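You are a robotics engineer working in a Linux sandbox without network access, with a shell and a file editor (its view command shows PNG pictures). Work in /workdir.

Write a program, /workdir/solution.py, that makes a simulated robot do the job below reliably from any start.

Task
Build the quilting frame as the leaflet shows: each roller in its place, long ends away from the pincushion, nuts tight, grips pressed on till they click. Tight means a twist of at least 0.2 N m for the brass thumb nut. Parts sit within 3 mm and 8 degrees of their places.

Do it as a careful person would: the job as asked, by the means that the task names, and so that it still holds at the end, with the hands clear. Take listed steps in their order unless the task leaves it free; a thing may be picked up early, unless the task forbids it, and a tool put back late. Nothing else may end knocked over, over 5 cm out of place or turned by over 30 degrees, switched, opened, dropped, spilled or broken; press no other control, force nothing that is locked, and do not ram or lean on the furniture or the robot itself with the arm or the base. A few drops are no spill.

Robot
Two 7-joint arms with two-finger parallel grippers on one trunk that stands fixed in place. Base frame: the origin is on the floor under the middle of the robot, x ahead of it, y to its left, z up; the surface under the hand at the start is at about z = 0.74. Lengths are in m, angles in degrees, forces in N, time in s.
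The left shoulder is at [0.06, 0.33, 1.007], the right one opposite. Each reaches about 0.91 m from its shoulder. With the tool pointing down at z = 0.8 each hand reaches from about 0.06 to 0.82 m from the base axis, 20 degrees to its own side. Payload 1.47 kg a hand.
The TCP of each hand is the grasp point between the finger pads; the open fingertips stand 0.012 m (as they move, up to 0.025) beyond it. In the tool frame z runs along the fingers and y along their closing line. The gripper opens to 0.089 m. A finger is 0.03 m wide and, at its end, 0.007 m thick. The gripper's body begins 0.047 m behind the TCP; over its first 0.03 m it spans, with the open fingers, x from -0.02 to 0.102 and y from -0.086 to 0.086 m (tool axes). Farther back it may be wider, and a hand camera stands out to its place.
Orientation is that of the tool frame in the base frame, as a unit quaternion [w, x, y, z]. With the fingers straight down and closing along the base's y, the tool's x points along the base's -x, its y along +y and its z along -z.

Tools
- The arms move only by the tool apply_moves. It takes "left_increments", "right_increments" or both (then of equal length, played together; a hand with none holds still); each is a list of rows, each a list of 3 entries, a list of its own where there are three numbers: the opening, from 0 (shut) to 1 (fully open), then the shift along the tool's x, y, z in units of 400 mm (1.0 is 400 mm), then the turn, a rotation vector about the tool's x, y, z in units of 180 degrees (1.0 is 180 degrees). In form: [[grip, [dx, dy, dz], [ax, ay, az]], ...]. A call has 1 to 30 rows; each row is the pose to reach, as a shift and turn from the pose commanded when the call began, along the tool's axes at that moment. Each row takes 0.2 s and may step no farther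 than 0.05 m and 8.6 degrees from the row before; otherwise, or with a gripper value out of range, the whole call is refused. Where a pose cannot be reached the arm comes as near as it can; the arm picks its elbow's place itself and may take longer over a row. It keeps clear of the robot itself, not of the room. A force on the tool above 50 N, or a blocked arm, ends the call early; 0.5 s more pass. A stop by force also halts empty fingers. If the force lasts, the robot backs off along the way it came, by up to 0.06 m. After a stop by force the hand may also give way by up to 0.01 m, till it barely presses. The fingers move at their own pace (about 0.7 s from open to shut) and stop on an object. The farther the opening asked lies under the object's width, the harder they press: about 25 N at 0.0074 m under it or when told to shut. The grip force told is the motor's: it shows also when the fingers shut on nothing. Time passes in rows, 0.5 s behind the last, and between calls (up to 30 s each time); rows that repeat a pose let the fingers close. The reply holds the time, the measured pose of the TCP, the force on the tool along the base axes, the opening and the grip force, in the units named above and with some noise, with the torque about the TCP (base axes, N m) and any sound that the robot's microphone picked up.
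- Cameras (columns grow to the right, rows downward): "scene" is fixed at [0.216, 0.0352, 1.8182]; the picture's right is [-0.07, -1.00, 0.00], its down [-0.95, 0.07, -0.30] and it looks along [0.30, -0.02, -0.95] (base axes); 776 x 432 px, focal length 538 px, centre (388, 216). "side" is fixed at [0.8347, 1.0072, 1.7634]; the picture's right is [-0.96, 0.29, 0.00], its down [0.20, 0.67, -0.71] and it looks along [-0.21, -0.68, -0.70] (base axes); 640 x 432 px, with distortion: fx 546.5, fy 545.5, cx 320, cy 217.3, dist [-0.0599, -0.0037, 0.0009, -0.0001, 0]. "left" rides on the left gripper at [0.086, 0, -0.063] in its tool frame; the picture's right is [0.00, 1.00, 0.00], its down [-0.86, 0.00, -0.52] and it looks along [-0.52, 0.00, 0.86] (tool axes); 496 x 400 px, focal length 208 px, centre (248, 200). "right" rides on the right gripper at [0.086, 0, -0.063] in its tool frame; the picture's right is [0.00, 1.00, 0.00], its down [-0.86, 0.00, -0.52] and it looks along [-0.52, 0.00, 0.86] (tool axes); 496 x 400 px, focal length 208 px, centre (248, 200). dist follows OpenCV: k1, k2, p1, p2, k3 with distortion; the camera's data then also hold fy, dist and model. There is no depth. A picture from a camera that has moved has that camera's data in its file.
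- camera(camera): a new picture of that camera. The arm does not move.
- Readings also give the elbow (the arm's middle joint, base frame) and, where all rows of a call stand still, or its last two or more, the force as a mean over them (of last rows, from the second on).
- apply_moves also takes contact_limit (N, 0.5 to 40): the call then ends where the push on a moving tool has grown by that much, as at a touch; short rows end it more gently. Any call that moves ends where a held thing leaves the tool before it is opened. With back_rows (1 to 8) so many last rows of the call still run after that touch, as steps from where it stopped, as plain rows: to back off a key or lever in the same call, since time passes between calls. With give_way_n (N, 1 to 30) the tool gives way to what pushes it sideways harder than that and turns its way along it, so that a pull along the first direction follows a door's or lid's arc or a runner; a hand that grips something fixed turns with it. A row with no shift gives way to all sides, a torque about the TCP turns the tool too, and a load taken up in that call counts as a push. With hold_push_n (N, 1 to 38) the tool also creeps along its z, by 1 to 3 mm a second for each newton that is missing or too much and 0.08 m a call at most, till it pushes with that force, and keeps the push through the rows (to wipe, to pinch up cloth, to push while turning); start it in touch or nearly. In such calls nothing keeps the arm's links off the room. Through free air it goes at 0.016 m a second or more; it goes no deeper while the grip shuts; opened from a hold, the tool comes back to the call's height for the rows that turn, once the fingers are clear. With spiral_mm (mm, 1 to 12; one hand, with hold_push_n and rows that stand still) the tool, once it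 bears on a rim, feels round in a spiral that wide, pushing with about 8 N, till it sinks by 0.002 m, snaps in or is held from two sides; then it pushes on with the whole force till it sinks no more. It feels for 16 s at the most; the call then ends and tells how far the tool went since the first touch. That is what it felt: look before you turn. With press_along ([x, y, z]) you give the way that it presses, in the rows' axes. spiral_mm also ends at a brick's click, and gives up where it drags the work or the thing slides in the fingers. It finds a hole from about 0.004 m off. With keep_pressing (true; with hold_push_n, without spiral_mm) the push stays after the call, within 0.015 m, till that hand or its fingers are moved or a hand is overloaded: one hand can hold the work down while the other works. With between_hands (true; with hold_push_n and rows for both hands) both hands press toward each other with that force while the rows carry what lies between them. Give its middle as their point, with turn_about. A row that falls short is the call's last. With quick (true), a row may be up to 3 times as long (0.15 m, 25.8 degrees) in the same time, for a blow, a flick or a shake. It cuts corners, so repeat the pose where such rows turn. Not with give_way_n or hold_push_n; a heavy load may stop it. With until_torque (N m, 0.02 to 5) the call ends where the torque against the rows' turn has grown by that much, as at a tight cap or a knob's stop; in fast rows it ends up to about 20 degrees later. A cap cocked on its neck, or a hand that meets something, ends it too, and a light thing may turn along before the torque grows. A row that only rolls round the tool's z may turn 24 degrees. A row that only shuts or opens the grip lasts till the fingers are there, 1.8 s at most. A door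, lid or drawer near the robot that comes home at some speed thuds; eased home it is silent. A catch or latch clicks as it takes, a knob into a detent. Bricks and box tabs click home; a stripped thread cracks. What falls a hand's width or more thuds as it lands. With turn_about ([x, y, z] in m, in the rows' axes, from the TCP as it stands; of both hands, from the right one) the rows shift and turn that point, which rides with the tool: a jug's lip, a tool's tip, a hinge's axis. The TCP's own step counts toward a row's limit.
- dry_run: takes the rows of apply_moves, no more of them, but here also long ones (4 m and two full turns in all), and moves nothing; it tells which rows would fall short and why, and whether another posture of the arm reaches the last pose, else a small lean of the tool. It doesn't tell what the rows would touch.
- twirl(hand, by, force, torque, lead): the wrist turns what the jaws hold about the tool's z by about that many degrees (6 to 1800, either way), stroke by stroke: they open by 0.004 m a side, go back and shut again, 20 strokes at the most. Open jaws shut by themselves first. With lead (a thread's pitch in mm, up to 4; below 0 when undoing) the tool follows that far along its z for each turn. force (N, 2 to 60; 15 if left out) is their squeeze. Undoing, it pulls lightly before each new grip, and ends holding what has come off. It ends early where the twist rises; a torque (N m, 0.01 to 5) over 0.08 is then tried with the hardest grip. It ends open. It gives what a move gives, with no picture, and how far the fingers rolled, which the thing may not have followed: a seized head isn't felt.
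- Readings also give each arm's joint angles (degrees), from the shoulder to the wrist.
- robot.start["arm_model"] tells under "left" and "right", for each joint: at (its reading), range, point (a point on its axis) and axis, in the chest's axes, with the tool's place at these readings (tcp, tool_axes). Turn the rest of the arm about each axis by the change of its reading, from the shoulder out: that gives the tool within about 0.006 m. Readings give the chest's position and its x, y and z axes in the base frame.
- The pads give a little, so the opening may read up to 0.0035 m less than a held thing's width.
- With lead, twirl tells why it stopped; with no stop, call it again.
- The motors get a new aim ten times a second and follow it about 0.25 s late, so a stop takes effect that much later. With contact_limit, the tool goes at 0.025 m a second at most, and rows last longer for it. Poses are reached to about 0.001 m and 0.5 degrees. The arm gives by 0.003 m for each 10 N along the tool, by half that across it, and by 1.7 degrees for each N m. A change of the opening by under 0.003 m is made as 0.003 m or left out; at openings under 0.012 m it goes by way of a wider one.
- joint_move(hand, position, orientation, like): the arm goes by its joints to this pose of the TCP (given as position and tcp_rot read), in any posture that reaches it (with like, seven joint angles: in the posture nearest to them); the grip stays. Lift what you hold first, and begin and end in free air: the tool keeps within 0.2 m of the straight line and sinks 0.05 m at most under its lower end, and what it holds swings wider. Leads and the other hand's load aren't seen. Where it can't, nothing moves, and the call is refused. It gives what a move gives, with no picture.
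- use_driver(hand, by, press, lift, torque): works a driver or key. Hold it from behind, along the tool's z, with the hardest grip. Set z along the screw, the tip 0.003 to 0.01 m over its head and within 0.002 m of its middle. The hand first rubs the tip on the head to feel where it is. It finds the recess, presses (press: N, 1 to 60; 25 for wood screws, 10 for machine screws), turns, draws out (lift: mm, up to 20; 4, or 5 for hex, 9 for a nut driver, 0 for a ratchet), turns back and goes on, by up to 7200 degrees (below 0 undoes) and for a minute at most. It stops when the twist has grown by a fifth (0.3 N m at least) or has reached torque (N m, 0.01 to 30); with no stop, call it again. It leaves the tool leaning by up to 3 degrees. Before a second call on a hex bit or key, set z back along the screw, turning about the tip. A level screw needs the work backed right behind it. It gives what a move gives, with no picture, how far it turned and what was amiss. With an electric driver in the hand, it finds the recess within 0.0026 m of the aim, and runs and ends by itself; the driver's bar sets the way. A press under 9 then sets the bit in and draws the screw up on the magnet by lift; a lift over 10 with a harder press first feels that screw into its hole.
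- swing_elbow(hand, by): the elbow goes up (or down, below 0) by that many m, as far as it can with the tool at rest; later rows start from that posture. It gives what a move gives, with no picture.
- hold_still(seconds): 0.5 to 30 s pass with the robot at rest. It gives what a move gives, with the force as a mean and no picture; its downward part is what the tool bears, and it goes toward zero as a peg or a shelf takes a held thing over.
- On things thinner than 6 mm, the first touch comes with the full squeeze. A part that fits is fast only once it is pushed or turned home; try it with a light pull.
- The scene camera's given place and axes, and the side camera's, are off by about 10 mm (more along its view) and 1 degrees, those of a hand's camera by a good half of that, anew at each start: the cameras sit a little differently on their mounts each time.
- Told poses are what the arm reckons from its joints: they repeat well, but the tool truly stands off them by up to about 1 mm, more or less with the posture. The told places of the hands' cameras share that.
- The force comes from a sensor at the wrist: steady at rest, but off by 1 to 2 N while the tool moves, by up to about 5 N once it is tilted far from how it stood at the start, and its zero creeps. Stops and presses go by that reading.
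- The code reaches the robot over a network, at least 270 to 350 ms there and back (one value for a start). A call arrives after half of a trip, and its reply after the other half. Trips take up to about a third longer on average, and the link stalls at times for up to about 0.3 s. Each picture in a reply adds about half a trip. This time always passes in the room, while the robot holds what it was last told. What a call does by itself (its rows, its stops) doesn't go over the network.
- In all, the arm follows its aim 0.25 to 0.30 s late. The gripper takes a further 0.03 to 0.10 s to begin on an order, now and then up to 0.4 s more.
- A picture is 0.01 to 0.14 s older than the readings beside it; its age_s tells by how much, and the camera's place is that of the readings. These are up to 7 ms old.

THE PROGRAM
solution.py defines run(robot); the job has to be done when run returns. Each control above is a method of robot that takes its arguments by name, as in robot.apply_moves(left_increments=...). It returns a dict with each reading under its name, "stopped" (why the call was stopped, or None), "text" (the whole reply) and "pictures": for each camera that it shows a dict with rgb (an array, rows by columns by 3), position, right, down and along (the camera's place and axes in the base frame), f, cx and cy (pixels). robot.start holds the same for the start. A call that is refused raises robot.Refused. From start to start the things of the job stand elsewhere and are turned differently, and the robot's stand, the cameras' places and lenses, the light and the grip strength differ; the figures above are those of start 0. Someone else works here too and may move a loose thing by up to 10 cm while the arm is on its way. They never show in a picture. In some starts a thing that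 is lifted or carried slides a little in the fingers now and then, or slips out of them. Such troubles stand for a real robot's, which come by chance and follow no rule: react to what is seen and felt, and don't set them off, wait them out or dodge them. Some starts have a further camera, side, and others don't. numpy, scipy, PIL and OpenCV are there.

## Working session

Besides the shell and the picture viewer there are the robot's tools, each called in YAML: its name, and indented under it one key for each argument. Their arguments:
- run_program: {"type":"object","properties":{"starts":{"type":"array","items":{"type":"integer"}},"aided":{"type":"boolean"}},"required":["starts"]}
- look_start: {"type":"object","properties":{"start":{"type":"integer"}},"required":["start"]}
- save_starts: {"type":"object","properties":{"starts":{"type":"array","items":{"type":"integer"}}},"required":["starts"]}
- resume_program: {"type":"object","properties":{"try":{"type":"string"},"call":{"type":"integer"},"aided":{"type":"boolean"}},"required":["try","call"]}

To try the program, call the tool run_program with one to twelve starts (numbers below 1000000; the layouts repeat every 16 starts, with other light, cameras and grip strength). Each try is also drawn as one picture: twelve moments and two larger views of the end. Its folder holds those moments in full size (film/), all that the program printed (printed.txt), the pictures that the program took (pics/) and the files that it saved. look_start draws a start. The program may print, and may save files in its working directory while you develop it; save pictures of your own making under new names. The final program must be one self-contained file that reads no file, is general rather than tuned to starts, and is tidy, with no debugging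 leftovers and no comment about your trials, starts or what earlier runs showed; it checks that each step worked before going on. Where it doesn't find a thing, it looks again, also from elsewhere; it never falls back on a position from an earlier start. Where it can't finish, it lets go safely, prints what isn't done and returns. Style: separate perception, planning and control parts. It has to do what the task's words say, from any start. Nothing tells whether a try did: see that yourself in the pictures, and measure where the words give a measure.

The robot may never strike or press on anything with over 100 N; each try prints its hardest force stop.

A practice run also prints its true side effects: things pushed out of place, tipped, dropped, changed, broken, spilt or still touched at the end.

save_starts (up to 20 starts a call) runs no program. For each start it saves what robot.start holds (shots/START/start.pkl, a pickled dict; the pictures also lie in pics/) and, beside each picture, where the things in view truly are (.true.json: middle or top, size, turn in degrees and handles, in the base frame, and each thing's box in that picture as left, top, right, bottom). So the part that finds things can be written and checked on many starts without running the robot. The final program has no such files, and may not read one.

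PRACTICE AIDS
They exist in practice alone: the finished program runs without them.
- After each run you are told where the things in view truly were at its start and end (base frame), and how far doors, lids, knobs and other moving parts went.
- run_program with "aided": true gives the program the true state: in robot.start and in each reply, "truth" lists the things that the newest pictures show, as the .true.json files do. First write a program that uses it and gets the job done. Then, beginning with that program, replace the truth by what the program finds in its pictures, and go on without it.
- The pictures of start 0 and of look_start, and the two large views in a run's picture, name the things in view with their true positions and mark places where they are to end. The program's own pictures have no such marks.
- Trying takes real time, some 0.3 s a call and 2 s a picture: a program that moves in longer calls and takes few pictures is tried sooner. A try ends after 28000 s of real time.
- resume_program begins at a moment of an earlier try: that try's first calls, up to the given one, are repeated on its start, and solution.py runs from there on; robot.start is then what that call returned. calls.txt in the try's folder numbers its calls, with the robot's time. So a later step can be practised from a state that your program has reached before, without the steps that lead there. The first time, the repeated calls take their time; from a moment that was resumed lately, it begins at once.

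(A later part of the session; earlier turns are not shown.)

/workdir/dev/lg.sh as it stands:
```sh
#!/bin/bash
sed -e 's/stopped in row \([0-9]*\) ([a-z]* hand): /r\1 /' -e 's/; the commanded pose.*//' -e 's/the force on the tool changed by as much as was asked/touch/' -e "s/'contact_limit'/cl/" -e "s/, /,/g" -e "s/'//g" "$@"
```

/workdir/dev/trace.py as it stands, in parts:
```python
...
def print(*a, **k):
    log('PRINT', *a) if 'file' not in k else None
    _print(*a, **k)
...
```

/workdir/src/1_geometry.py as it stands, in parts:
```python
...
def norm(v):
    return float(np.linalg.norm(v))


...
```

run_program:
  starts: [16,17,19,20,21,24,27,29]
  aided: true

```text
start 16: the program ran to its end; ended at 1569 s after 752 calls; force stops 0; side effects: qf grip2 is still touched; picture: runs/018_start16/film.png
truly, at the start (base frame, m): quilting frame base middle [0.606, 0.162, 0.807], turned -86.0 degrees; round leg middle [0.389, 0.389, 0.766], turned 14.0 degrees; round leg middle [0.391, 0.171, 0.766], turned -88.0 degrees; round leg middle [0.439, -0.094, 0.766], turned 164.0 degrees; round leg middle [0.473, 0.035, 0.766], turned -101.0 degrees; notched cheek middle [0.597, -0.097, 0.763], turned -90.0 degrees; top bar middle [0.597, -0.203, 0.752], turned -90.0 degrees; notched cheek middle [0.597, -0.15, 0.763], turned -90.0 degrees; top bar middle [0.575, -0.264, 0.752], turned -82.0 degrees; cloth roller middle [0.567, 0.429, 0.767], turned 90.0 degrees; cloth roller middle [0.567, 0.369, 0.767], turned 90.0 degrees; cloth roller middle [0.567, 0.489, 0.767], turned 90.0 degrees; pincushion middle [0.426, -0.231, 0.765], turned 162.0 degrees; brass thumb nut middle [0.413, 0.241, 0.753], turned -61.0 degrees; brass thumb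 nut middle [0.367, 0.212, 0.747], turned -13.0 degrees; brass thumb nut middle [0.365, -0.079, 0.747], turned -87.0 degrees
truly, at the end (base frame, m): quilting frame base middle [0.605, 0.174, 0.807], turned -84.0 degrees; round leg middle [0.674, 0.261, 0.786], turned -54.0 degrees; round leg middle [0.518, 0.245, 0.786], turned -63.0 degrees; round leg middle [0.542, 0.026, 0.786], turned -163.0 degrees; round leg middle [0.697, 0.043, 0.786], turned -120.0 degrees; notched cheek middle [0.596, 0.253, 0.823], turned -84.0 degrees; top bar middle [0.597, 0.254, 0.846], turned -84.0 degrees; notched cheek middle [0.619, 0.035, 0.823], turned -84.0 degrees; top bar middle [0.62, 0.035, 0.846], turned -84.0 degrees; cloth roller middle [0.563, 0.133, 0.833], turned 6.0 degrees; cloth roller middle [0.609, 0.137, 0.833], turned 6.0 degrees; cloth roller middle [0.655, 0.142, 0.833], turned 6.0 degrees; pincushion middle [0.426, -0.23, 0.765], turned 162.0 degrees; brass thumb nut middle [0.674, 0.261, 0.859], turned 150.0 degrees; brass thumb nut middle [0.519, 0.245, 0.859], turned -132.0 degrees; brass thumb nut middle [0.541, 0.026, 0.859], turned -148.0 degrees
Setback: the hand met something over a nut.
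Setback: the right arm fell short.
Setback: the right arm fell short.
Setback: a grip lies otherwise than it seemed.
Setback: the right arm refused a move: it found no way there; nothing moved.
Setback: the right arm refused a move: it found no way there; nothing moved.
Setback: the right arm refused a move: it found no way there; nothing moved.
Setback: the right arm refused a move: it found no way there; nothing moved.
Setback: the right arm refused a move: it found no way there; nothing moved.
Setback: the right arm refused a move: it found no way there; nothing moved.
Setback: the right arm refused a move: it found no way there; nothing moved.
Setback: the right arm refused a move: it found no way there; nothing moved.
Setback: the right arm refused a move: it found no way there; nothing moved.
Setback: the right arm refused a move: it found no way there; nothing moved.
Setback: the right arm refused a move: it found no way there; nothing moved.
Setback: the right arm refused a move: it found no way there; nothing moved.
The job cannot be finished.
Not done: a grip is not on, a pincushion is not on, a nut is not tight, a nut is not tight, a nut is not tight, a nut is not tight.

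start 17: the program ran to its end; ended at 1614 s after 784 calls; force stops 0; side effects: none; picture: runs/018_start17/film.png
truly, at the start (base frame, m): quilting frame base middle [0.557, 0.088, 0.807], turned -90.0 degrees; round leg middle [0.316, 0.132, 0.76], turned -156.0 degrees; round leg middle [0.428, 0.182, 0.766], turned 125.0 degrees; round leg middle [0.37, 0.053, 0.766], turned -86.0 degrees; round leg middle [0.417, 0.053, 0.766], turned -90.0 degrees; notched cheek middle [0.547, -0.147, 0.763], turned -90.0 degrees; top bar middle [0.547, -0.253, 0.752], turned -90.0 degrees; notched cheek middle [0.547, -0.2, 0.763], turned -90.0 degrees; top bar middle [0.558, -0.357, 0.75], turned -104.0 degrees; cloth roller middle [0.517, 0.379, 0.767], turned 90.0 degrees; cloth roller middle [0.517, 0.319, 0.767], turned 90.0 degrees; cloth roller middle [0.517, 0.439, 0.767], turned 90.0 degrees; pincushion middle [0.42, -0.079, 0.765], turned -85.0 degrees; brass thumb nut middle [0.314, 0.227, 0.747], turned -130.0 degrees; brass thumb nut middle [0.395, 0.234, 0.753], turned -145.0 degrees; brass thumb nut middle [0.324, 0.054, 0.748], turned -69.0 degrees
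truly, at the end (base frame, m): quilting frame base middle [0.556, 0.088, 0.807], turned -90.0 degrees; round leg middle [0.634, 0.168, 0.786], turned 174.0 degrees; round leg middle [0.478, 0.169, 0.786], turned 169.0 degrees; round leg middle [0.477, -0.051, 0.786], turned -81.0 degrees; round leg middle [0.633, -0.052, 0.786], turned -51.0 degrees; notched cheek middle [0.555, 0.168, 0.823], turned -90.0 degrees; top bar middle [0.555, 0.168, 0.846], turned -90.0 degrees; notched cheek middle [0.554, -0.052, 0.823], turned -90.0 degrees; top bar middle [0.555, -0.052, 0.846], turned -90.0 degrees; cloth roller middle [0.509, 0.052, 0.833], turned 0.0 degrees; cloth roller middle [0.555, 0.051, 0.833], turned 0.0 degrees; cloth roller middle [0.6, 0.052, 0.833], turned 0.0 degrees; pincushion middle [0.42, -0.079, 0.765], turned -85.0 degrees; brass thumb nut middle [0.634, 0.168, 0.859], turned 80.0 degrees; brass thumb nut middle [0.478, 0.169, 0.859], turned 125.0 degrees; brass thumb nut middle [0.633, -0.052, 0.859], turned -97.0 degrees
Setback: a white roller is not where it was.
Setback: a white roller is not where it was.
Setback: the hand met something over a nut.
Setback: the hand met something over a nut.
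Setback: the hand met something over a nut.
Setback: the hand met something over a nut.
Setback: the hand met something over a nut.
Setback: the hand met something over a nut.
Setback: the hand met something over a nut.
Setback: a grip is not where it was.
Setback: a grip is not where it was.
Setback: a grip is not where it was.
Setback: a grip is not where it was.
Setback: a grip is not where it was.
Setback: a grip is not where it was.
Setback: a grip is not where it was.
Setback: a grip is not where it was.
Setback: a grip is not where it was.
Setback: a grip is not where it was.
Setback: a grip is not where it was.
Setback: a grip is not where it was.
Setback: a grip is not where it was.
The job cannot be finished.
Not done: a grip is not on, a grip is not on, a grip is not on, a pincushion is not on, a nut is not tight, a nut is not tight, a nut is not tight, a nut is not tight.

start 19: the program ran to its end; ended at 2124 s after 963 calls; force stops 0; side effects: none; picture: runs/018_start19/film.png
truly, at the start (base frame, m): quilting frame base middle [0.657, 0.088, 0.807], turned -90.0 degrees; round leg middle [0.517, 0.233, 0.766], turned -90.0 degrees; round leg middle [0.517, 0.173, 0.766], turned -90.0 degrees; round leg middle [0.517, 0.113, 0.766], turned -90.0 degrees; round leg middle [0.517, 0.053, 0.766], turned -90.0 degrees; notched cheek middle [0.647, -0.147, 0.763], turned -90.0 degrees; top bar middle [0.647, -0.253, 0.752], turned -90.0 degrees; notched cheek middle [0.523, -0.176, 0.763], turned -177.0 degrees; top bar middle [0.602, -0.351, 0.751], turned 116.0 degrees; cloth roller middle [0.617, 0.379, 0.767], turned 90.0 degrees; cloth roller middle [0.617, 0.319, 0.767], turned 90.0 degrees; cloth roller middle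 [0.617, 0.439, 0.767], turned 90.0 degrees; pincushion middle [0.518, -0.002, 0.765], turned -150.0 degrees; brass thumb nut middle [0.425, 0.355, 0.751], turned 153.0 degrees; brass thumb nut middle [0.418, 0.23, 0.747], turned -66.0 degrees; brass thumb nut middle [0.445, 0.014, 0.753], turned 54.0 degrees
truly, at the end (base frame, m): quilting frame base middle [0.657, 0.109, 0.807], turned -91.0 degrees; round leg middle [0.736, 0.187, 0.786], turned 57.0 degrees; round leg middle [0.58, 0.19, 0.786], turned -46.0 degrees; round leg middle [0.732, -0.032, 0.786], turned -126.0 degrees; round leg middle [0.576, -0.03, 0.786], turned -124.0 degrees; notched cheek middle [0.658, 0.189, 0.823], turned -91.0 degrees; top bar middle [0.658, 0.19, 0.846], turned -91.0 degrees; notched cheek middle [0.654, -0.031, 0.823], turned 89.0 degrees; top bar middle [0.654, -0.031, 0.846], turned 89.0 degrees; cloth roller middle [0.61, 0.073, 0.833], turned -1.0 degrees; cloth roller middle [0.656, 0.072, 0.833], turned -1.0 degrees; cloth roller middle [0.702, 0.073, 0.833], turned -1.0 degrees; pincushion middle [0.659, 0.239, 0.785], turned 90.0 degrees; brass thumb nut middle [0.58, 0.19, 0.859], turned 5.0 degrees; brass thumb nut middle [0.732, -0.032, 0.859], turned -103.0 degrees; brass thumb nut middle [0.576, -0.03, 0.859], turned -28.0 degrees
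Setback: the left arm fell short.
Setback: the nut or its seat has shifted.
Setback: a nut does not run down.
Setback: a nut does not run down.
Setback: the right arm fell short.
Setback: the right arm fell short.
Setback: the right arm fell short.
Setback: the pincushion does not go on.
Setback: the pincushion does not go on.
Setback: the pincushion does not go on.
Setback: the pincushion cannot be put on as it is held.
Not done: a nut is not tight.

start 20: the program ran to its end; ended at 1338 s after 763 calls; force stops 0; side effects: none; picture: runs/018_start20/film.png
truly, at the start (base frame, m): quilting frame base middle [0.707, 0.138, 0.807], turned -90.0 degrees; round leg middle [0.495, 0.233, 0.766], turned 70.0 degrees; round leg middle [0.567, 0.223, 0.766], turned -90.0 degrees; round leg middle [0.554, -0.047, 0.766], turned -102.0 degrees; round leg middle [0.563, 0.074, 0.766], turned -94.0 degrees; notched cheek middle [0.697, -0.097, 0.763], turned -90.0 degrees; top bar middle [0.697, -0.203, 0.752], turned -90.0 degrees; notched cheek middle [0.697, -0.15, 0.763], turned -90.0 degrees; top bar middle [0.626, -0.294, 0.752], turned -53.0 degrees; cloth roller middle [0.667, 0.429, 0.767], turned 90.0 degrees; cloth roller middle [0.667, 0.369, 0.767], turned 90.0 degrees; cloth roller middle [0.667, 0.489, 0.767], turned 90.0 degrees; pincushion middle [0.564, 0.003, 0.765], turned -90.0 degrees; brass thumb nut middle [0.472, 0.283, 0.748], turned 84.0 degrees; brass thumb nut middle [0.529, 0.285, 0.753], turned 172.0 degrees; brass thumb nut middle [0.472, 0.363, 0.75], turned 81.0 degrees
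truly, at the end (base frame, m): quilting frame base middle [0.707, 0.138, 0.807], turned -90.0 degrees; round leg middle [0.785, 0.219, 0.786], turned 8.0 degrees; round leg middle [0.628, 0.218, 0.786], turned -34.0 degrees; round leg middle [0.629, -0.002, 0.786], turned -70.0 degrees; round leg middle [0.785, -0.001, 0.786], turned -131.0 degrees; notched cheek middle [0.706, 0.218, 0.823], turned -90.0 degrees; top bar middle [0.697, -0.203, 0.752], turned -90.0 degrees; notched cheek middle [0.719, 0.037, 0.783], turned -89.0 degrees; top bar middle [0.626, -0.294, 0.752], turned -53.0 degrees; cloth roller middle [0.667, 0.429, 0.767], turned 90.0 degrees; cloth roller middle [0.667, 0.369, 0.767], turned 90.0 degrees; cloth roller middle [0.667, 0.489, 0.767], turned 90.0 degrees; pincushion middle [0.564, 0.003, 0.765], turned -90.0 degrees; brass thumb nut middle [0.472, 0.283, 0.748], turned 84.0 degrees; brass thumb nut middle [0.529, 0.285, 0.753], turned 172.0 degrees; brass thumb nut middle [0.472, 0.363, 0.75], turned 81.0 degrees
Setback: a leg is not where it was.
Setback: the cheek or its seat has shifted.
Setback: the cheek slipped out of the right hand.
Setback: the cheek is not on its seat.
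Setback: no cheek can be taken.
Setback: no cheek can be taken.
Setback: no cheek can be taken.
Setback: no cheek can be taken.
Setback: no cheek can be taken.
Setback: no cheek can be taken.
Setback: no cheek can be taken.
Setback: no cheek can be taken.
Setback: no cheek can be taken.
Setback: no cheek can be taken.
The job cannot be finished.
Not done: a cheek is not on, a blue roller is not on, a white roller is not on, a green roller is not on, a bar is not on, a bar is not on, a nut is not on, a nut is not on, a nut is not on, a nut is not on, a grip is not on, a grip is not on, a grip is not on, a pincushion is not on, a nut is not tight, a nut is not tight, a nut is not tight, a nut is not tight.

start 21: the program ran to its end; ended at 642 s after 358 calls; force stops 0; side effects: qf nut0 is still touched; picture: runs/018_start21/film.png
truly, at the start (base frame, m): quilting frame base middle [0.557, 0.088, 0.807], turned -90.0 degrees; round leg middle [0.313, 0.175, 0.76], turned 16.0 degrees; round leg middle [0.315, -0.094, 0.76], turned 163.0 degrees; round leg middle [0.428, 0.082, 0.766], turned -145.0 degrees; round leg middle [0.367, -0.033, 0.766], turned 28.0 degrees; notched cheek middle [0.503, -0.11, 0.763], turned 85.0 degrees; top bar middle [0.547, -0.253, 0.752], turned -90.0 degrees; notched cheek middle [0.507, -0.186, 0.763], turned -107.0 degrees; top bar middle [0.547, -0.306, 0.752], turned -90.0 degrees; cloth roller middle [0.517, 0.379, 0.767], turned 90.0 degrees; cloth roller middle [0.517, 0.319, 0.767], turned 90.0 degrees; cloth roller middle [0.517, 0.439, 0.767], turned 90.0 degrees; pincushion middle [0.414, -0.047, 0.765], turned -90.0 degrees; brass thumb nut middle [0.316, 0.276, 0.753], turned -89.0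 degrees; brass thumb nut middle [0.377, 0.218, 0.753], turned 165.0 degrees; brass thumb nut middle [0.314, 0.115, 0.747], turned 68.0 degrees
truly, at the end (base frame, m): quilting frame base middle [0.557, 0.088, 0.807], turned -90.0 degrees; round leg middle [0.479, 0.168, 0.786], turned -13.0 degrees; round leg middle [0.48, -0.052, 0.786], turned 177.0 degrees; round leg middle [0.635, 0.169, 0.786], turned 167.0 degrees; round leg middle [0.636, -0.052, 0.786], turned 126.0 degrees; notched cheek middle [0.558, 0.169, 0.823], turned -90.0 degrees; top bar middle [0.557, 0.169, 0.846], turned 90.0 degrees; notched cheek middle [0.559, -0.051, 0.823], turned -90.0 degrees; top bar middle [0.558, -0.051, 0.846], turned -90.0 degrees; cloth roller middle [0.513, 0.052, 0.833], turned 0.0 degrees; cloth roller middle [0.559, 0.052, 0.833], turned 0.0 degrees; cloth roller middle [0.605, 0.052, 0.833], turned 0.0 degrees; pincushion middle [0.414, -0.047, 0.765], turned -90.0 degrees; brass thumb nut middle [0.316, 0.276, 0.908], turned -88.0 degrees; brass thumb nut middle [0.479, 0.168, 0.865], turned 149.0 degrees; brass thumb nut middle [0.48, -0.052, 0.865], turned -9.0 degrees
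Setback: the right arm refused a move: it found no way there; nothing moved.
Setback: the left arm refused a move: it found no way there; nothing moved.
Setback: the left arm refused a move: it found no way there; nothing moved.
Setback: the left arm refused a move: it found no way there; nothing moved.
Setback: the left arm refused a move: it found no way there; nothing moved.
Setback: the left arm refused a move: it found no way there; nothing moved.
Setback: the left arm refused a move: it found no way there; nothing moved.
Setback: the left arm refused a move: it found no way there; nothing moved.
Setback: the left arm refused a move: it found no way there; nothing moved.
Setback: the left arm refused a move: it found no way there; nothing moved.
Setback: the left arm refused a move: it found no way there; nothing moved.
Setback: the left arm refused a move: it found no way there; nothing moved.
Setback: the left arm refused a move: it found no way there; nothing moved.
Setback: the left arm refused a move: it found no way there; nothing moved.
Setback: the left arm refused a move: it found no way there; nothing moved.
Setback: the left arm refused a move: it found no way there; nothing moved.
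The job cannot be finished.
Not done: a nut is not on, a grip is not on, a grip is not on, a grip is not on, a pincushion is not on, a nut is not tight, a nut is not tight, a nut is not tight, a nut is not tight.

start 24: the program ran to its end; ended at 2420 s after 1149 calls; force stops 0; side effects: none; picture: runs/018_start24/film.png
truly, at the start (base frame, m): quilting frame base middle [0.557, 0.038, 0.807], turned -90.0 degrees; round leg middle [0.311, 0.247, 0.75], turned 95.0 degrees; round leg middle [0.417, 0.123, 0.766], turned -90.0 degrees; round leg middle [0.404, 0.048, 0.766], turned 106.0 degrees; round leg middle [0.42, -0.212, 0.766], turned 26.0 degrees; notched cheek middle [0.547, -0.197, 0.763], turned -90.0 degrees; top bar middle [0.616, -0.307, 0.752], turned 91.0 degrees; notched cheek middle [0.547, -0.25, 0.763], turned -90.0 degrees; top bar middle [0.547, -0.356, 0.752], turned -90.0 degrees; cloth roller middle [0.517, 0.329, 0.767], turned 90.0 degrees; cloth roller middle [0.517, 0.269, 0.767], turned 90.0 degrees; cloth roller middle [0.517, 0.389, 0.767], turned 90.0 degrees; pincushion middle [0.482, -0.302, 0.765], turned 24.0 degrees; brass thumb nut middle [0.351, 0.1, 0.753], turned 153.0 degrees; brass thumb nut middle [0.318, 0.16, 0.747], turned 110.0 degrees; brass thumb nut middle [0.428, 0.184, 0.753], turned 174.0 degrees
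truly, at the end (base frame, m): quilting frame base middle [0.557, 0.059, 0.807], turned -89.0 degrees; round leg middle [0.477, 0.137, 0.786], turned 136.0 degrees; round leg middle [0.633, 0.141, 0.786], turned -93.0 degrees; round leg middle [0.638, -0.079, 0.786], turned 97.0 degrees; round leg middle [0.482, -0.083, 0.786], turned -10.0 degrees; notched cheek middle [0.555, 0.139, 0.823], turned -89.0 degrees; top bar middle [0.556, 0.139, 0.846], turned 91.0 degrees; notched cheek middle [0.56, -0.081, 0.823], turned -89.0 degrees; top bar middle [0.561, -0.081, 0.846], turned -88.0 degrees; cloth roller middle [0.512, 0.021, 0.833], turned 1.0 degrees; cloth roller middle [0.557, 0.021, 0.833], turned 1.0 degrees; cloth roller middle [0.603, 0.024, 0.833], turned 2.0 degrees; pincushion middle [0.555, 0.189, 0.785], turned -78.0 degrees; brass thumb nut middle [0.638, -0.079, 0.859], turned 110.0 degrees; brass thumb nut middle [0.633, 0.141, 0.859], turned -95.0 degrees; brass thumb nut middle [0.477, 0.137, 0.859], turned -156.0 degrees
Setback: the right arm refused a move: it found no way there; nothing moved.
Setback: the hand met something over a nut.
Setback: the right arm fell short.
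Setback: the grip slipped out of the right hand.
Setback: the grip is not on its seat.
Setback: the right arm fell short.
Setback: a grip lies otherwise than it seemed.
Setback: the left arm refused a move: it found no way there; nothing moved.
Setback: the left arm refused a move: it found no way there; nothing moved.
Setback: the left arm refused a move: it found no way there; nothing moved.
Setback: the left arm refused a move: it found no way there; nothing moved.
Setback: the left arm refused a move: it found no way there; nothing moved.
Setback: the left arm refused a move: it found no way there; nothing moved.
Setback: the left arm refused a move: it found no way there; nothing moved.
Setback: the left arm refused a move: it found no way there; nothing moved.
Setback: the left arm refused a move: it found no way there; nothing moved.
Setback: the right arm refused a move: it found no way there; nothing moved.
Setback: the right arm fell short.
Setback: the pincushion does not go on.
Setback: the pincushion does not go on.
Setback: the pincushion does not go on.
Setback: the pincushion cannot be put on as it is held.
Setback: the pincushion does not go on.
Setback: the pincushion does not go on.
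Setback: the pincushion does not go on.
Setback: the pincushion cannot be put on as it is held.
Setback: the pincushion does not go on.
Setback: the pincushion does not go on.
Setback: the pincushion does not go on.
Setback: the pincushion cannot be put on as it is held.
Not done: a nut is not tight, a nut is not tight.

start 27: the program ran to its end; ended at 1749 s after 819 calls; force stops 0; side effects: none; picture: runs/018_start27/film.png
truly, at the start (base frame, m): quilting frame base middle [0.557, 0.038, 0.807], turned -90.0 degrees; round leg middle [0.338, 0.226, 0.766], turned -45.0 degrees; round leg middle [0.312, 0.101, 0.76], turned -129.0 degrees; round leg middle [0.417, 0.063, 0.766], turned -90.0 degrees; round leg middle [0.407, -0.089, 0.766], turned 108.0 degrees; notched cheek middle [0.574, -0.181, 0.763], turned 99.0 degrees; top bar middle [0.547, -0.303, 0.752], turned -90.0 degrees; notched cheek middle [0.547, -0.25, 0.763], turned -90.0 degrees; top bar middle [0.547, -0.356, 0.752], turned -90.0 degrees; cloth roller middle [0.517, 0.329, 0.767], turned 90.0 degrees; cloth roller middle [0.517, 0.269, 0.767], turned 90.0 degrees; cloth roller middle [0.517, 0.389, 0.767], turned 90.0 degrees; pincushion middle [0.411, -0.239, 0.765], turned -115.0 degrees; brass thumb nut middle [0.379, 0.102, 0.753], turned -77.0 degrees; brass thumb nut middle [0.412, 0.188, 0.753], turned -68.0 degrees; brass thumb nut middle [0.313, -0.152, 0.747], turned 179.0 degrees
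truly, at the end (base frame, m): quilting frame base middle [0.558, 0.047, 0.807], turned -90.0 degrees; round leg middle [0.636, 0.126, 0.786], turned -88.0 degrees; round leg middle [0.48, 0.127, 0.786], turned -120.0 degrees; round leg middle [0.479, -0.092, 0.786], turned -136.0 degrees; round leg middle [0.634, -0.094, 0.786], turned 133.0 degrees; notched cheek middle [0.559, 0.126, 0.823], turned 89.0 degrees; top bar middle [0.559, 0.127, 0.846], turned -91.0 degrees; notched cheek middle [0.556, -0.093, 0.823], turned -91.0 degrees; top bar middle [0.556, -0.093, 0.846], turned -91.0 degrees; cloth roller middle [0.511, 0.011, 0.833], turned -1.0 degrees; cloth roller middle [0.557, 0.009, 0.833], turned -1.0 degrees; cloth roller middle [0.603, 0.009, 0.833], turned -1.0 degrees; pincushion middle [0.411, -0.239, 0.765], turned -115.0 degrees; brass thumb nut middle [0.636, 0.126, 0.859], turned 176.0 degrees; brass thumb nut middle [0.48, 0.127, 0.859], turned 93.0 degrees; brass thumb nut middle [0.635, -0.094, 0.859], turned 177.0 degrees
Setback: the right arm fell short.
Setback: the right arm fell short.
Setback: the grip slipped out of the right hand.
Setback: a grip is not where it was.
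Setback: a grip is not where it was.
Setback: a grip is not where it was.
Setback: a grip is not where it was.
Setback: a grip is not where it was.
Setback: a grip is not where it was.
Setback: a grip is not where it was.
Setback: a grip is not where it was.
Setback: a grip is not where it was.
Setback: a grip is not where it was.
Setback: a grip is not where it was.
Setback: a grip is not where it was.
The job cannot be finished.
Not done: a grip is not on, a pincushion is not on, a nut is not tight, a nut is not tight, a nut is not tight.

start 29: the program ran to its end; ended at 545 s after 294 calls; force stops 0; side effects: none; picture: runs/018_start29/film.png
truly, at the start (base frame, m): quilting frame base middle [0.668, 0.074, 0.807], turned -88.0 degrees; round leg middle [0.435, 0.183, 0.766], turned -51.0 degrees; round leg middle [0.457, -0.14, 0.766], turned 66.0 degrees; round leg middle [0.639, -0.157, 0.766], turned -36.0 degrees; round leg middle [0.464, 0.038, 0.766], turned 1.0 degrees; notched cheek middle [0.647, -0.197, 0.763], turned -90.0 degrees; top bar middle [0.647, -0.303, 0.752], turned -90.0 degrees; notched cheek middle [0.647, -0.25, 0.763], turned -90.0 degrees; top bar middle [0.673, -0.44, 0.746], turned -107.0 degrees; cloth roller middle [0.617, 0.329, 0.767], turned 90.0 degrees; cloth roller middle [0.617, 0.269, 0.767], turned 90.0 degrees; cloth roller middle [0.617, 0.389, 0.767], turned 90.0 degrees; pincushion middle [0.501, -0.259, 0.765], turned 164.0 degrees; brass thumb nut middle [0.426, 0.255, 0.751], turned 58.0 degrees; brass thumb nut middle [0.423, 0.134, 0.748], turned 81.0 degrees; brass thumb nut middle [0.423, 0.034, 0.748], turned 1.0 degrees
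truly, at the end (base frame, m): quilting frame base middle [0.668, 0.074, 0.807], turned -88.0 degrees; round leg middle [0.743, 0.158, 0.786], turned -173.0 degrees; round leg middle [0.752, -0.062, 0.786], turned -101.0 degrees; round leg middle [0.596, -0.069, 0.786], turned -108.0 degrees; round leg middle [0.587, 0.151, 0.786], turned 31.0 degrees; notched cheek middle [0.665, 0.154, 0.823], turned -88.0 degrees; top bar middle [0.665, 0.154, 0.846], turned -88.0 degrees; notched cheek middle [0.674, -0.066, 0.823], turned -88.0 degrees; top bar middle [0.652, -0.505, 0.75], turned -107.0 degrees; cloth roller middle [0.624, 0.035, 0.833], turned 2.0 degrees; cloth roller middle [0.67, 0.037, 0.833], turned 2.0 degrees; cloth roller middle [0.716, 0.038, 0.833], turned 2.0 degrees; pincushion middle [0.501, -0.259, 0.765], turned 164.0 degrees; brass thumb nut middle [0.426, 0.255, 0.751], turned 58.0 degrees; brass thumb nut middle [0.423, 0.134, 0.748], turned 81.0 degrees; brass thumb nut middle [0.423, 0.034, 0.748], turned 1.0 degrees
Setback: the bar slipped out of the right hand.
Setback: no bar can be taken.
Setback: no bar can be taken.
Setback: no bar can be taken.
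Setback: no bar can be taken.
Setback: no bar can be taken.
Setback: no bar can be taken.
Setback: no bar can be taken.
Setback: no bar can be taken.
Setback: no bar can be taken.
Setback: no bar can be taken.
The job cannot be finished.
Not done: a bar is not on, a nut is not on, a nut is not on, a nut is not on, a nut is not on, a grip is not on, a grip is not on, a grip is not on, a pincushion is not on, a nut is not tight, a nut is not tight, a nut is not tight, a nut is not tight.
```

```bash
cd /workdir; for s in 16 17 19 24 27; do echo "$s g=$(grep -o 'g=2[0-9.]*\|g=1[5-9][0-9.]*\|g=3[0-9.]*' runs/018_start$s/log.txt | sed -n '20p') $(grep -h 'STROKES\|TWIST' runs/018_start$s/log.txt | tr -d '\n' | sed 's/STROKES//g')"; done; grep -h "END cpu" runs/018*/log.txt | tr '\n' ' '; echo; grep -H "HELD" runs/018*/log.txt | python -c "
import sys,re,numpy as np
for l in sys.stdin:
    v=[float(x) for x in re.findall(r'-?\d+\.\d*',l.split('HELD')[1])]
    if np.linalg.norm(v[:3])>2.5 or np.linalg.norm(v[3:6])>3: print(l[14:16],l.split('HELD')[1].strip())
"; for s in 20 24 27 29; do echo == $s; dev/lg.sh runs/018_start$s/log.txt | grep -B7 "slipped" | cut -c1-230; done
```

```text
16 g=g=27.7  ('left', 0, 116, -172)  TWIST 0.100  ('left', 0, 132, -156)  TWIST 0.110  ('left', 0, -36, -188)  TWIST 0.200  ('left', 0, 108, -180)  TWIST 0.050 
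17 g=g=28.6  ('left', 0, 108, -180)  TWIST 0.120  ('left', 0, 124, -164)  TWIST 0.180 cpu3.2 ('left', 0, 100, -188)  TWIST 0.110  ('left', 0, 100, -188)  TWIST 0.180 
19 g=g=21.8  ('left', 0, 100, -180)  TWIST 0.250  ('left', 0, 124, -164)  ('left', 0, 124, -164)  TWIST 0.170  ('right', 30, 92, -52)  TWIST 0.250  ('left', 0, 108, -180)  ('left', 0, 108, -180)  TWIST 0.200 
24 g=g=28.0  ('left', 0, 108, -180)  TWIST 0.080  ('left', 0, 116, -172)  TWIST 0.180  ('right', 0, 180, -108)  TWIST 0.330  ('left', 0, 92, -196)  TWIST 0.200 
27 g=g=28.1  ('left', 0, 108, -180)  TWIST 0.110  ('left', 0, 116, -172)  TWIST 0.110  ('right', 0, 172, -116)  TWIST 0.140  ('left', 0, 92, -196)  TWIST 0.260 
END cpu 53.224225193 END cpu 73.825418399 END cpu 63.333450249 END cpu 136.905520965 END cpu 37.292184325 END cpu 91.351028653 END cpu 97.643078335 END cpu 30.876890402 
17 shift [-3.4, -0.0, 3.0] turn [-0.1  1.7  0. ]
17 shift [-2.1, 0.2, 2.4] turn [-0.   0.3  0. ]
17 shift [-0.5, -0.0, 4.5] turn [ 0.  -2.9 -0.3]
17 shift [-3.6, -0.2, 3.2] turn [-0.  5.  0.]
17 shift [-3.0, -0.1, 3.6] turn [ 0.  2. -0.]
19 shift [4.1, 0.1, 0.9] turn [0.  1.8 0. ]
19 shift [-0.1, -0.2, 0.4] turn [ -0.  -14.1  -0. ]
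19 shift [-1.8, 0.4, 2.8] turn [0.1 2.3 0. ]
19 shift [2.4, -0.1, -2.0] turn [ 0.1  0.6 -0. ]
20 shift [-2.1, 0.7, 7.3] turn [  0.1 -13.4   0.1]
24 shift [-1.6, -0.1, 5.3] turn [0.1 2.  0. ]
24 shift [-2.3, 0.1, 3.1] turn [0. 2. 0.]
24 shift [-0.7, -0.1, -5.2] turn [ 0.   0.1 -0. ]
24 shift [1.1, -0.0, -0.5] turn [ 0.  -5.1 -0. ]
24 shift [-1.5, -0.7, 11.4] turn [ 0.1 -4.8  0.1]
24 shift [-3.4, 0.2, 4.0] turn [ -0. -21.  -0.]
24 shift [-5.7, 0.9, -0.7] turn [-0.  -4.1 -0. ]
24 shift [0.3, 0.0, 5.4] turn [-0.   0.6 -0. ]
29 shift [-1.1, 0.1, -3.3] turn [-0.1  0.7 -0. ]
== 20
 AIM [703.3,1.1,846.5] base [707.1,140.4] -89.83 seat-base [0.0,0.0,0.0] 
PRINT Setback: the cheek or its seat has shifted.
  #155 t=303.2 apply r 2  p=[707.6,-3.5,956.8] o=20.0 g=27.1 F=[0.6,0.1,-0.9] T=[-0.01,0.08,0.01]  
 LOOK [647.1,140.4,746.0]
  #156 t=304.9 joint r   p=[607.0,140.2,1007.3] o=20.0 g=28.1 F=[-0.2,-0.4,-1.4] T=[0.07,-0.06,0.07]  
  #157 camera right
  #158 t=307.0 joint r   p=[703.7,0.5,936.3] o=2.4 g=7.5 F=[-0.7,-0.3,-0.1] T=[0.01,-0.14,0.05]  
PRINT Setback: the cheek slipped out of the right hand.
== 24
  #646 camera right
  #647 t=1371.4 apply r 3  p=[316.0,-123.2,818.7] o=48.1 g=0.0 F=[-0.3,-0.6,-0.5] T=[0.09,-0.01,-0.02]  
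  #648 t=1374.2 apply r 10 {cl: 4} p=[315.6,-122.9,772.8] o=48.1 g=0.0 F=[-0.2,-0.8,-0.7] T=[0.12,0.01,-0.03]  
  #649 t=1375.7 apply r 2  p=[316.0,-123.1,773.6] o=32.0 g=27.4 F=[0.0,-1.0,0.2] T=[0.17,-0.05,-0.06]  
  #650 t=1377.9 apply r 7  p=[315.4,-123.6,927.3] o=31.7 g=27.9 F=[-0.6,-0.5,-0.4] T=[0.07,-0.07,-0.03]  
 TOOK grip [316.4,-123.9,750.9] tilt0 s0.73 place h92 t66 c4.8 up0.0 
  #651 t=1380.1 joint r   p=[366.3,-121.1,959.7] o=0.0 g=22.4 F=[1.2,-2.2,-0.6] T=[0.25,0.1,-0.03] STOP stopped (right hand): the held thing left the tool
PRINT Setback: the grip slipped out of the right hand.
== 27
  #659 camera right
  #660 t=1386.3 apply r 7  p=[327.2,-227.3,823.3] o=88.8 g=0.0 F=[-0.4,0.7,-0.6] T=[-0.08,-0.03,0.07]  
  #661 camera right
  #662 t=1388.9 apply r 3  p=[325.9,-226.4,823.3] o=48.1 g=0.1 F=[-0.3,0.6,-0.5] T=[-0.06,-0.02,0.07]  
  #663 t=1391.8 apply r 10 {cl: 4} p=[325.8,-226.1,778.0] o=48.1 g=0.0 F=[-0.4,0.6,-0.6] T=[-0.05,-0.03,0.07]  
  #664 t=1393.2 apply r 2  p=[325.8,-226.1,778.7] o=32.7 g=27.6 F=[-0.9,0.3,0.2] T=[-0.07,-0.06,0.06]  
  #665 t=1395.0 apply r 7  p=[326.3,-226.3,875.3] o=0.0 g=20.9 F=[-0.5,0.6,-0.8] T=[-0.08,-0.03,0.07] STOP r5 the held thing left the tool
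PRINT Setback: the grip slipped out of the right hand.
== 29
  #255 camera right
  #256 t=493.8 apply r 7  p=[675.2,-438.5,811.6] o=88.8 g=0.1 F=[-0.1,-0.2,-0.7] T=[0.03,-0.02,0.0]  
  #257 camera right
  #258 t=496.0 apply r 3  p=[673.2,-439.8,812.3] o=36.4 g=0.0 F=[0.0,-0.2,-0.5] T=[0.04,0.01,0.0]  
  #259 t=498.9 apply r 10 {cl: 4} p=[673.1,-439.3,766.1] o=36.4 g=0.1 F=[0.3,-0.1,-0.5] T=[0.02,0.06,-0.01]  
  #260 t=500.6 apply r 2  p=[673.1,-439.4,766.3] o=20.0 g=27.6 F=[0.2,-0.1,-0.3] T=[0.03,0.09,-0.01]  
  #261 t=502.3 apply r 7  p=[672.6,-439.5,861.5] o=0.0 g=20.8 F=[0.4,0.3,-0.8] T=[-0.04,0.07,-0.01] STOP r5 the held thing left the tool
PRINT Setback: the bar slipped out of the right hand.
```

```bash
cd /workdir; dev/lg.sh runs/018_start16/log.txt | awk '/^STROKES/{n++} n==1' | sed '/TWIST/q' | sed -e 's/{quick: True}/Q/' -e 's/apply //' | grep -v camera | cut -c1-150 | tail -42
```

```text
  #374 t=712.4 l 4  p=[677.3,248.3,880.5] o=35.3 g=0.0 F=[0.7,0.3,0.6] T=[-0.04,0.12,0.01]  
  #376 t=716.7 l 15 Q p=[677.9,247.9,880.0] o=35.3 g=0.0 F=[0.8,0.2,0.3] T=[-0.02,0.12,0.01]  
  #377 t=717.9 l 2  p=[677.7,248.1,880.1] o=35.3 g=0.1 F=[0.4,-0.1,0.6] T=[0.02,0.05,0.01]  
 NUT [678.3,248.6,854.8]  TRUTH-mine [-1.3,-0.6,-1.3] tilt 0 yaw -160.0 
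  #379 t=722.9 l 18 Q p=[677.3,247.8,879.2] o=25.5 g=28.3 F=[0.3,0.0,0.5] T=[0.01,0.12,0.03]  
  #380 t=727.3 l 17 Q p=[676.7,247.3,879.7] o=34.3 g=0.0 F=[0.4,0.3,0.9] T=[-0.05,0.07,0.0]  
  #381 t=732.0 l 18 Q p=[677.2,247.8,879.1] o=25.5 g=28.4 F=[-0.3,0.3,0.4] T=[-0.06,0.05,0.01]  
  #382 t=736.6 l 17 Q p=[677.6,248.0,879.4] o=34.3 g=0.0 F=[0.5,0.2,0.5] T=[-0.03,0.09,0.0]  
  #383 t=741.2 l 18 Q p=[677.7,247.9,878.6] o=25.2 g=27.7 F=[0.4,-0.1,0.7] T=[-0.01,-0.04,0.09]  
  #384 t=745.7 l 17 Q p=[677.7,247.9,879.0] o=35.3 g=0.1 F=[0.7,-0.1,0.8] T=[0.02,0.1,0.02]  
  #385 t=750.4 l 18 Q p=[677.0,247.9,877.9] o=25.2 g=27.3 F=[0.6,-0.1,0.7] T=[-0.02,0.05,0.05]  
  #386 t=752.2 l 4  p=[677.0,247.9,877.9] o=35.3 g=0.1 F=[0.4,0.0,0.7] T=[-0.01,0.07,0.0]  
  #388 t=756.5 l 15 Q p=[677.3,247.7,877.5] o=35.3 g=0.1 F=[-0.3,0.2,0.9] T=[-0.05,-0.04,0.0]  
  #389 t=757.8 l 2  p=[677.4,248.3,877.5] o=35.3 g=0.1 F=[0.5,0.2,0.6] T=[-0.03,0.09,0.0]  
 NUT [678.4,248.7,852.6]  TRUTH-mine [-1.4,-0.7,-1.1] tilt 0 yaw 171.0 
  #391 t=762.7 l 18 Q p=[678.2,248.1,877.7] o=25.2 g=27.4 F=[0.8,-0.1,0.6] T=[0.04,0.03,0.06]  
  #392 t=767.1 l 17 Q p=[678.3,248.2,878.0] o=35.3 g=0.1 F=[0.0,-0.3,0.6] T=[0.03,0.0,0.01]  
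  #393 t=771.8 l 18 Q p=[678.0,247.9,877.0] o=25.5 g=27.9 F=[0.8,0.2,0.6] T=[0.02,0.1,0.22]  
  #394 t=773.6 l 4  p=[678.0,247.9,876.9] o=35.3 g=0.0 F=[0.3,0.1,0.4] T=[-0.02,0.06,0.0]  
  #396 t=777.9 l 15 Q p=[677.3,247.7,876.7] o=35.3 g=0.1 F=[1.0,-0.1,0.2] T=[-0.01,0.16,0.0]  
  #397 t=779.2 l 2  p=[677.2,248.2,876.6] o=35.3 g=0.1 F=[0.2,0.2,0.4] T=[-0.03,0.04,0.01]  
 NUT [678.5,248.8,852.5]  TRUTH-mine [-1.5,-0.8,-1.0] tilt 0 yaw 148.0 
  #399 t=781.9 l 7 Q p=[677.8,248.7,877.7] o=25.9 g=27.7 F=[-0.7,1.3,0.5] T=[0.0,0.04,0.1]  
  #400 t=783.8 l 4  p=[678.1,248.2,878.1] o=34.7 g=0.1 F=[0.5,0.2,0.5] T=[-0.03,0.07,0.0]  
  #401 t=785.2 l 3 Q p=[678.1,248.2,878.1] o=34.7 g=0.1 F=[0.7,-0.1,0.5] T=[0.0,0.11,0.0]  
  #402 t=787.9 l 7 Q p=[678.0,249.0,877.6] o=25.9 g=27.6 F=[-0.5,2.1,0.5] T=[-0.01,-0.03,0.08]  
  #403 t=789.7 l 4  p=[678.5,248.1,878.1] o=34.7 g=0.0 F=[0.4,0.0,0.6] T=[-0.01,0.06,0.0]  
  #404 t=791.2 l 3 Q p=[678.0,248.4,878.1] o=34.7 g=0.1 F=[0.4,0.3,0.5] T=[-0.05,0.06,0.0]  
  #405 t=793.8 l 7 Q p=[677.9,248.6,877.8] o=25.9 g=28.2 F=[0.8,0.6,0.3] T=[0.01,0.07,0.09]  
  #406 t=795.7 l 4  p=[678.0,248.3,877.9] o=34.7 g=0.0 F=[0.5,0.1,0.2] T=[-0.02,0.08,0.0]  
  #407 t=797.1 l 3 Q p=[678.1,248.3,877.8] o=34.7 g=0.1 F=[0.3,0.4,0.5] T=[-0.06,0.05,0.0]  
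  #408 t=799.8 l 7 Q p=[678.0,248.5,878.1] o=25.9 g=27.9 F=[0.1,1.4,0.3] T=[-0.04,-0.11,0.03]  
  #409 t=801.6 l 4  p=[678.1,247.9,878.3] o=34.7 g=0.0 F=[0.1,0.1,0.3] T=[-0.01,0.02,0.01]  
  #410 t=803.1 l 3 Q p=[677.6,248.2,878.1] o=34.7 g=0.0 F=[0.1,-0.3,0.2] T=[0.05,0.03,0.01]  
  #411 t=805.5 l 7 Q p=[677.9,248.6,877.9] o=25.9 g=28.4 F=[-0.8,0.8,0.2] T=[0.06,0.14,0.06]  
  #412 t=807.5 l 4  p=[678.0,248.5,877.9] o=34.7 g=0.0 F=[0.4,-0.2,0.6] T=[0.03,0.07,0.01]  
  #413 t=809.0 l 3 Q p=[677.9,248.1,878.3] o=34.7 g=0.1 F=[0.4,0.1,0.5] T=[-0.01,0.06,0.01]  
  #414 t=812.2 l 7 Q p=[678.0,248.8,877.8] o=25.9 g=27.8 F=[2.6,1.3,0.4] T=[0.02,0.08,0.0]  
  #415 t=814.8 l 4  p=[678.4,247.6,878.8] o=34.7 g=0.2 F=[0.2,-0.2,0.4] T=[0.01,0.02,0.0]  
  #416 t=817.0 l 3 Q p=[678.5,246.9,878.1] o=34.7 g=0.0 F=[0.5,0.1,0.2] T=[-0.02,0.07,0.01]  
  #417 t=819.8 l 6  p=[678.3,248.2,907.9] o=34.7 g=0.1 F=[0.1,0.0,0.5] T=[0.0,0.01,0.0]  
 TWIST 0.100 
```

```bash
cd /workdir; dev/lg.sh runs/012_start2/log.txt | grep -v camera | sed -e 's/apply //' | sed -n '/#8[0-9] /,/#109/p' | cut -c1-190 | tail -34; echo; dev/lg.sh runs/014_start2/log.txt | grep -v camera | sed -e 's/apply //' | cut -c1-170 | head -50
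```

```text
sign 1 heading -22.0
truth [([0.555,0.091,0.807],-90.0,0),([0.477,0.171,0.859],80.0,0)]
  #84 t=912.8 l 2  p=[476.8,170.2,877.0] o=36.0 g=0.1 F=[-0.6,-0.1,0.1] T=[0.02,-0.08,0.0]  
  #85 t=915.6 l 9  p=[476.5,170.6,877.1] o=36.0 g=0.0 F=[-0.7,-0.1,-0.4] T=[0.02,-0.11,-0.01]  
  #86 t=917.0 l 2  p=[476.3,171.4,877.2] o=26.0 g=28.2 F=[-1.1,1.8,-0.5] T=[0.06,-0.04,0.03]  
  #87 t=918.2 l 8 {until_torque: 0.15} p=[476.4,171.4,877.2] o=26.0 g=27.9 F=[-1.0,0.8,-0.1] T=[0.04,-0.03,0.12] STOP r2 the torque grew by the amount asked
sign -1 heading 20.16880079832842
truth [([0.555,0.092,0.807],-90.0,0),([0.477,0.172,0.859],80.0,0)]
  #89 t=921.4 l 9  p=[477.2,171.0,877.2] o=34.8 g=0.0 F=[-0.3,0.0,0.1] T=[0.01,-0.05,-0.01]  
  #90 t=923.1 l 2  p=[477.1,171.8,877.4] o=26.0 g=27.9 F=[-1.3,2.3,0.5] T=[0.14,-0.05,0.0]  
  #91 t=925.9 l 8 {until_torque: 0.2} p=[476.8,171.6,877.3] o=25.2 g=28.4 F=[-3.4,2.3,1.6] T=[0.01,-0.06,-0.22]  
sign -1 heading 36.0
truth [([0.555,0.092,0.807],-90.0,0),([0.477,0.172,0.859],80.0,0)]
  #93 t=929.5 l 9  p=[477.0,171.0,877.9] o=35.2 g=0.0 F=[-0.6,-0.1,-0.3] T=[0.01,-0.08,0.0]  
  #94 t=931.0 l 2  p=[476.9,171.6,877.5] o=26.0 g=27.9 F=[-3.1,2.5,1.6] T=[-0.04,-0.11,0.0]  
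  #95 t=934.1 l 8 {until_torque: 0.25} p=[476.9,171.5,877.4] o=25.2 g=28.0 F=[-3.1,2.0,1.6] T=[-0.05,-0.17,0.09] STOP r8 the torque grew by the amount asked
sign -1 heading 35.746541046884296
truth [([0.555,0.092,0.807],-90.0,0),([0.477,0.172,0.859],80.0,0)]
  #97 t=937.3 l 9  p=[477.0,171.1,877.5] o=35.2 g=0.0 F=[-0.4,-0.2,-0.2] T=[0.04,-0.05,-0.01]  
  #98 t=938.8 l 2  p=[476.8,171.6,877.5] o=26.0 g=28.2 F=[-2.2,2.1,1.1] T=[0.01,-0.12,0.0]  
  #99 t=941.6 l 8 {until_torque: 0.3} p=[476.9,171.5,877.3] o=25.2 g=27.6 F=[-2.9,3.0,1.1] T=[-0.02,-0.04,-0.2]  
sign -1 heading 36.0
truth [([0.555,0.092,0.807],-90.0,0),([0.477,0.172,0.859],81.0,0)]
  #101 t=945.3 l 9  p=[476.9,170.1,876.9] o=35.2 g=0.0 F=[-0.8,0.2,0.0] T=[-0.02,-0.12,0.0]  
  #102 t=946.8 l 2  p=[476.5,171.5,877.1] o=26.0 g=27.6 F=[-3.1,3.6,1.9] T=[-0.05,-0.11,0.03]  
  #103 t=949.6 l 8 {until_torque: 0.4} p=[477.1,172.2,877.0] o=25.2 g=28.4 F=[-1.1,5.0,1.1] T=[0.06,-0.06,-0.18]  
sign -1 heading 36.0
truth [([0.555,0.092,0.807],-90.0,0),([0.477,0.172,0.859],83.0,0)]
  #105 t=952.7 l 9  p=[476.5,169.5,877.3] o=35.2 g=0.1 F=[-0.7,0.0,-0.1] T=[0.01,-0.09,-0.01]  
  #106 t=954.4 l 2  p=[475.8,171.3,877.2] o=26.0 g=27.5 F=[-1.7,3.3,0.1] T=[0.02,-0.14,0.03]  
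  #107 t=957.3 l 8 {until_torque: 0.5} p=[475.9,171.0,877.1] o=25.2 g=27.9 F=[-1.6,4.0,1.8] T=[0.08,-0.1,-0.15]  
sign -1 heading 36.0
truth [([0.555,0.092,0.807],-90.0,0),([0.477,0.172,0.859],83.0,0)]
  #109 t=959.2 l 2  p=[476.4,169.4,877.0] o=36.0 g=0.1 F=[-0.5,0.0,-0.2] T=[0.0,-0.07,0.0]  

  #1 t=1197.5 hold_ l  {seconds: 0.5} p=[471.3,171.6,949.8] o=36.0 g=0.0 F=[-0.6,0.0,0.2] T=[0.0,-0.03,0.01]  
  #1 t=1197.5 hold_ r  {seconds: 0.5} p=[360.6,-300.2,999.9] o=29.9 g=0.1 F=[-0.6,-0.2,0.3] T=[0.05,-0.07,0.03]  
  #2 t=1200.2 joint l   p=[350.6,500.0,1000.6] o=36.0 g=0.0 F=[-0.9,-0.2,0.2] T=[0.04,-0.11,-0.01]  
  #3 t=1201.6 joint r   p=[400.3,-200.0,930.2] o=29.9 g=0.2 F=[-0.9,-0.3,0.1] T=[0.07,-0.12,0.03]  
[]
```

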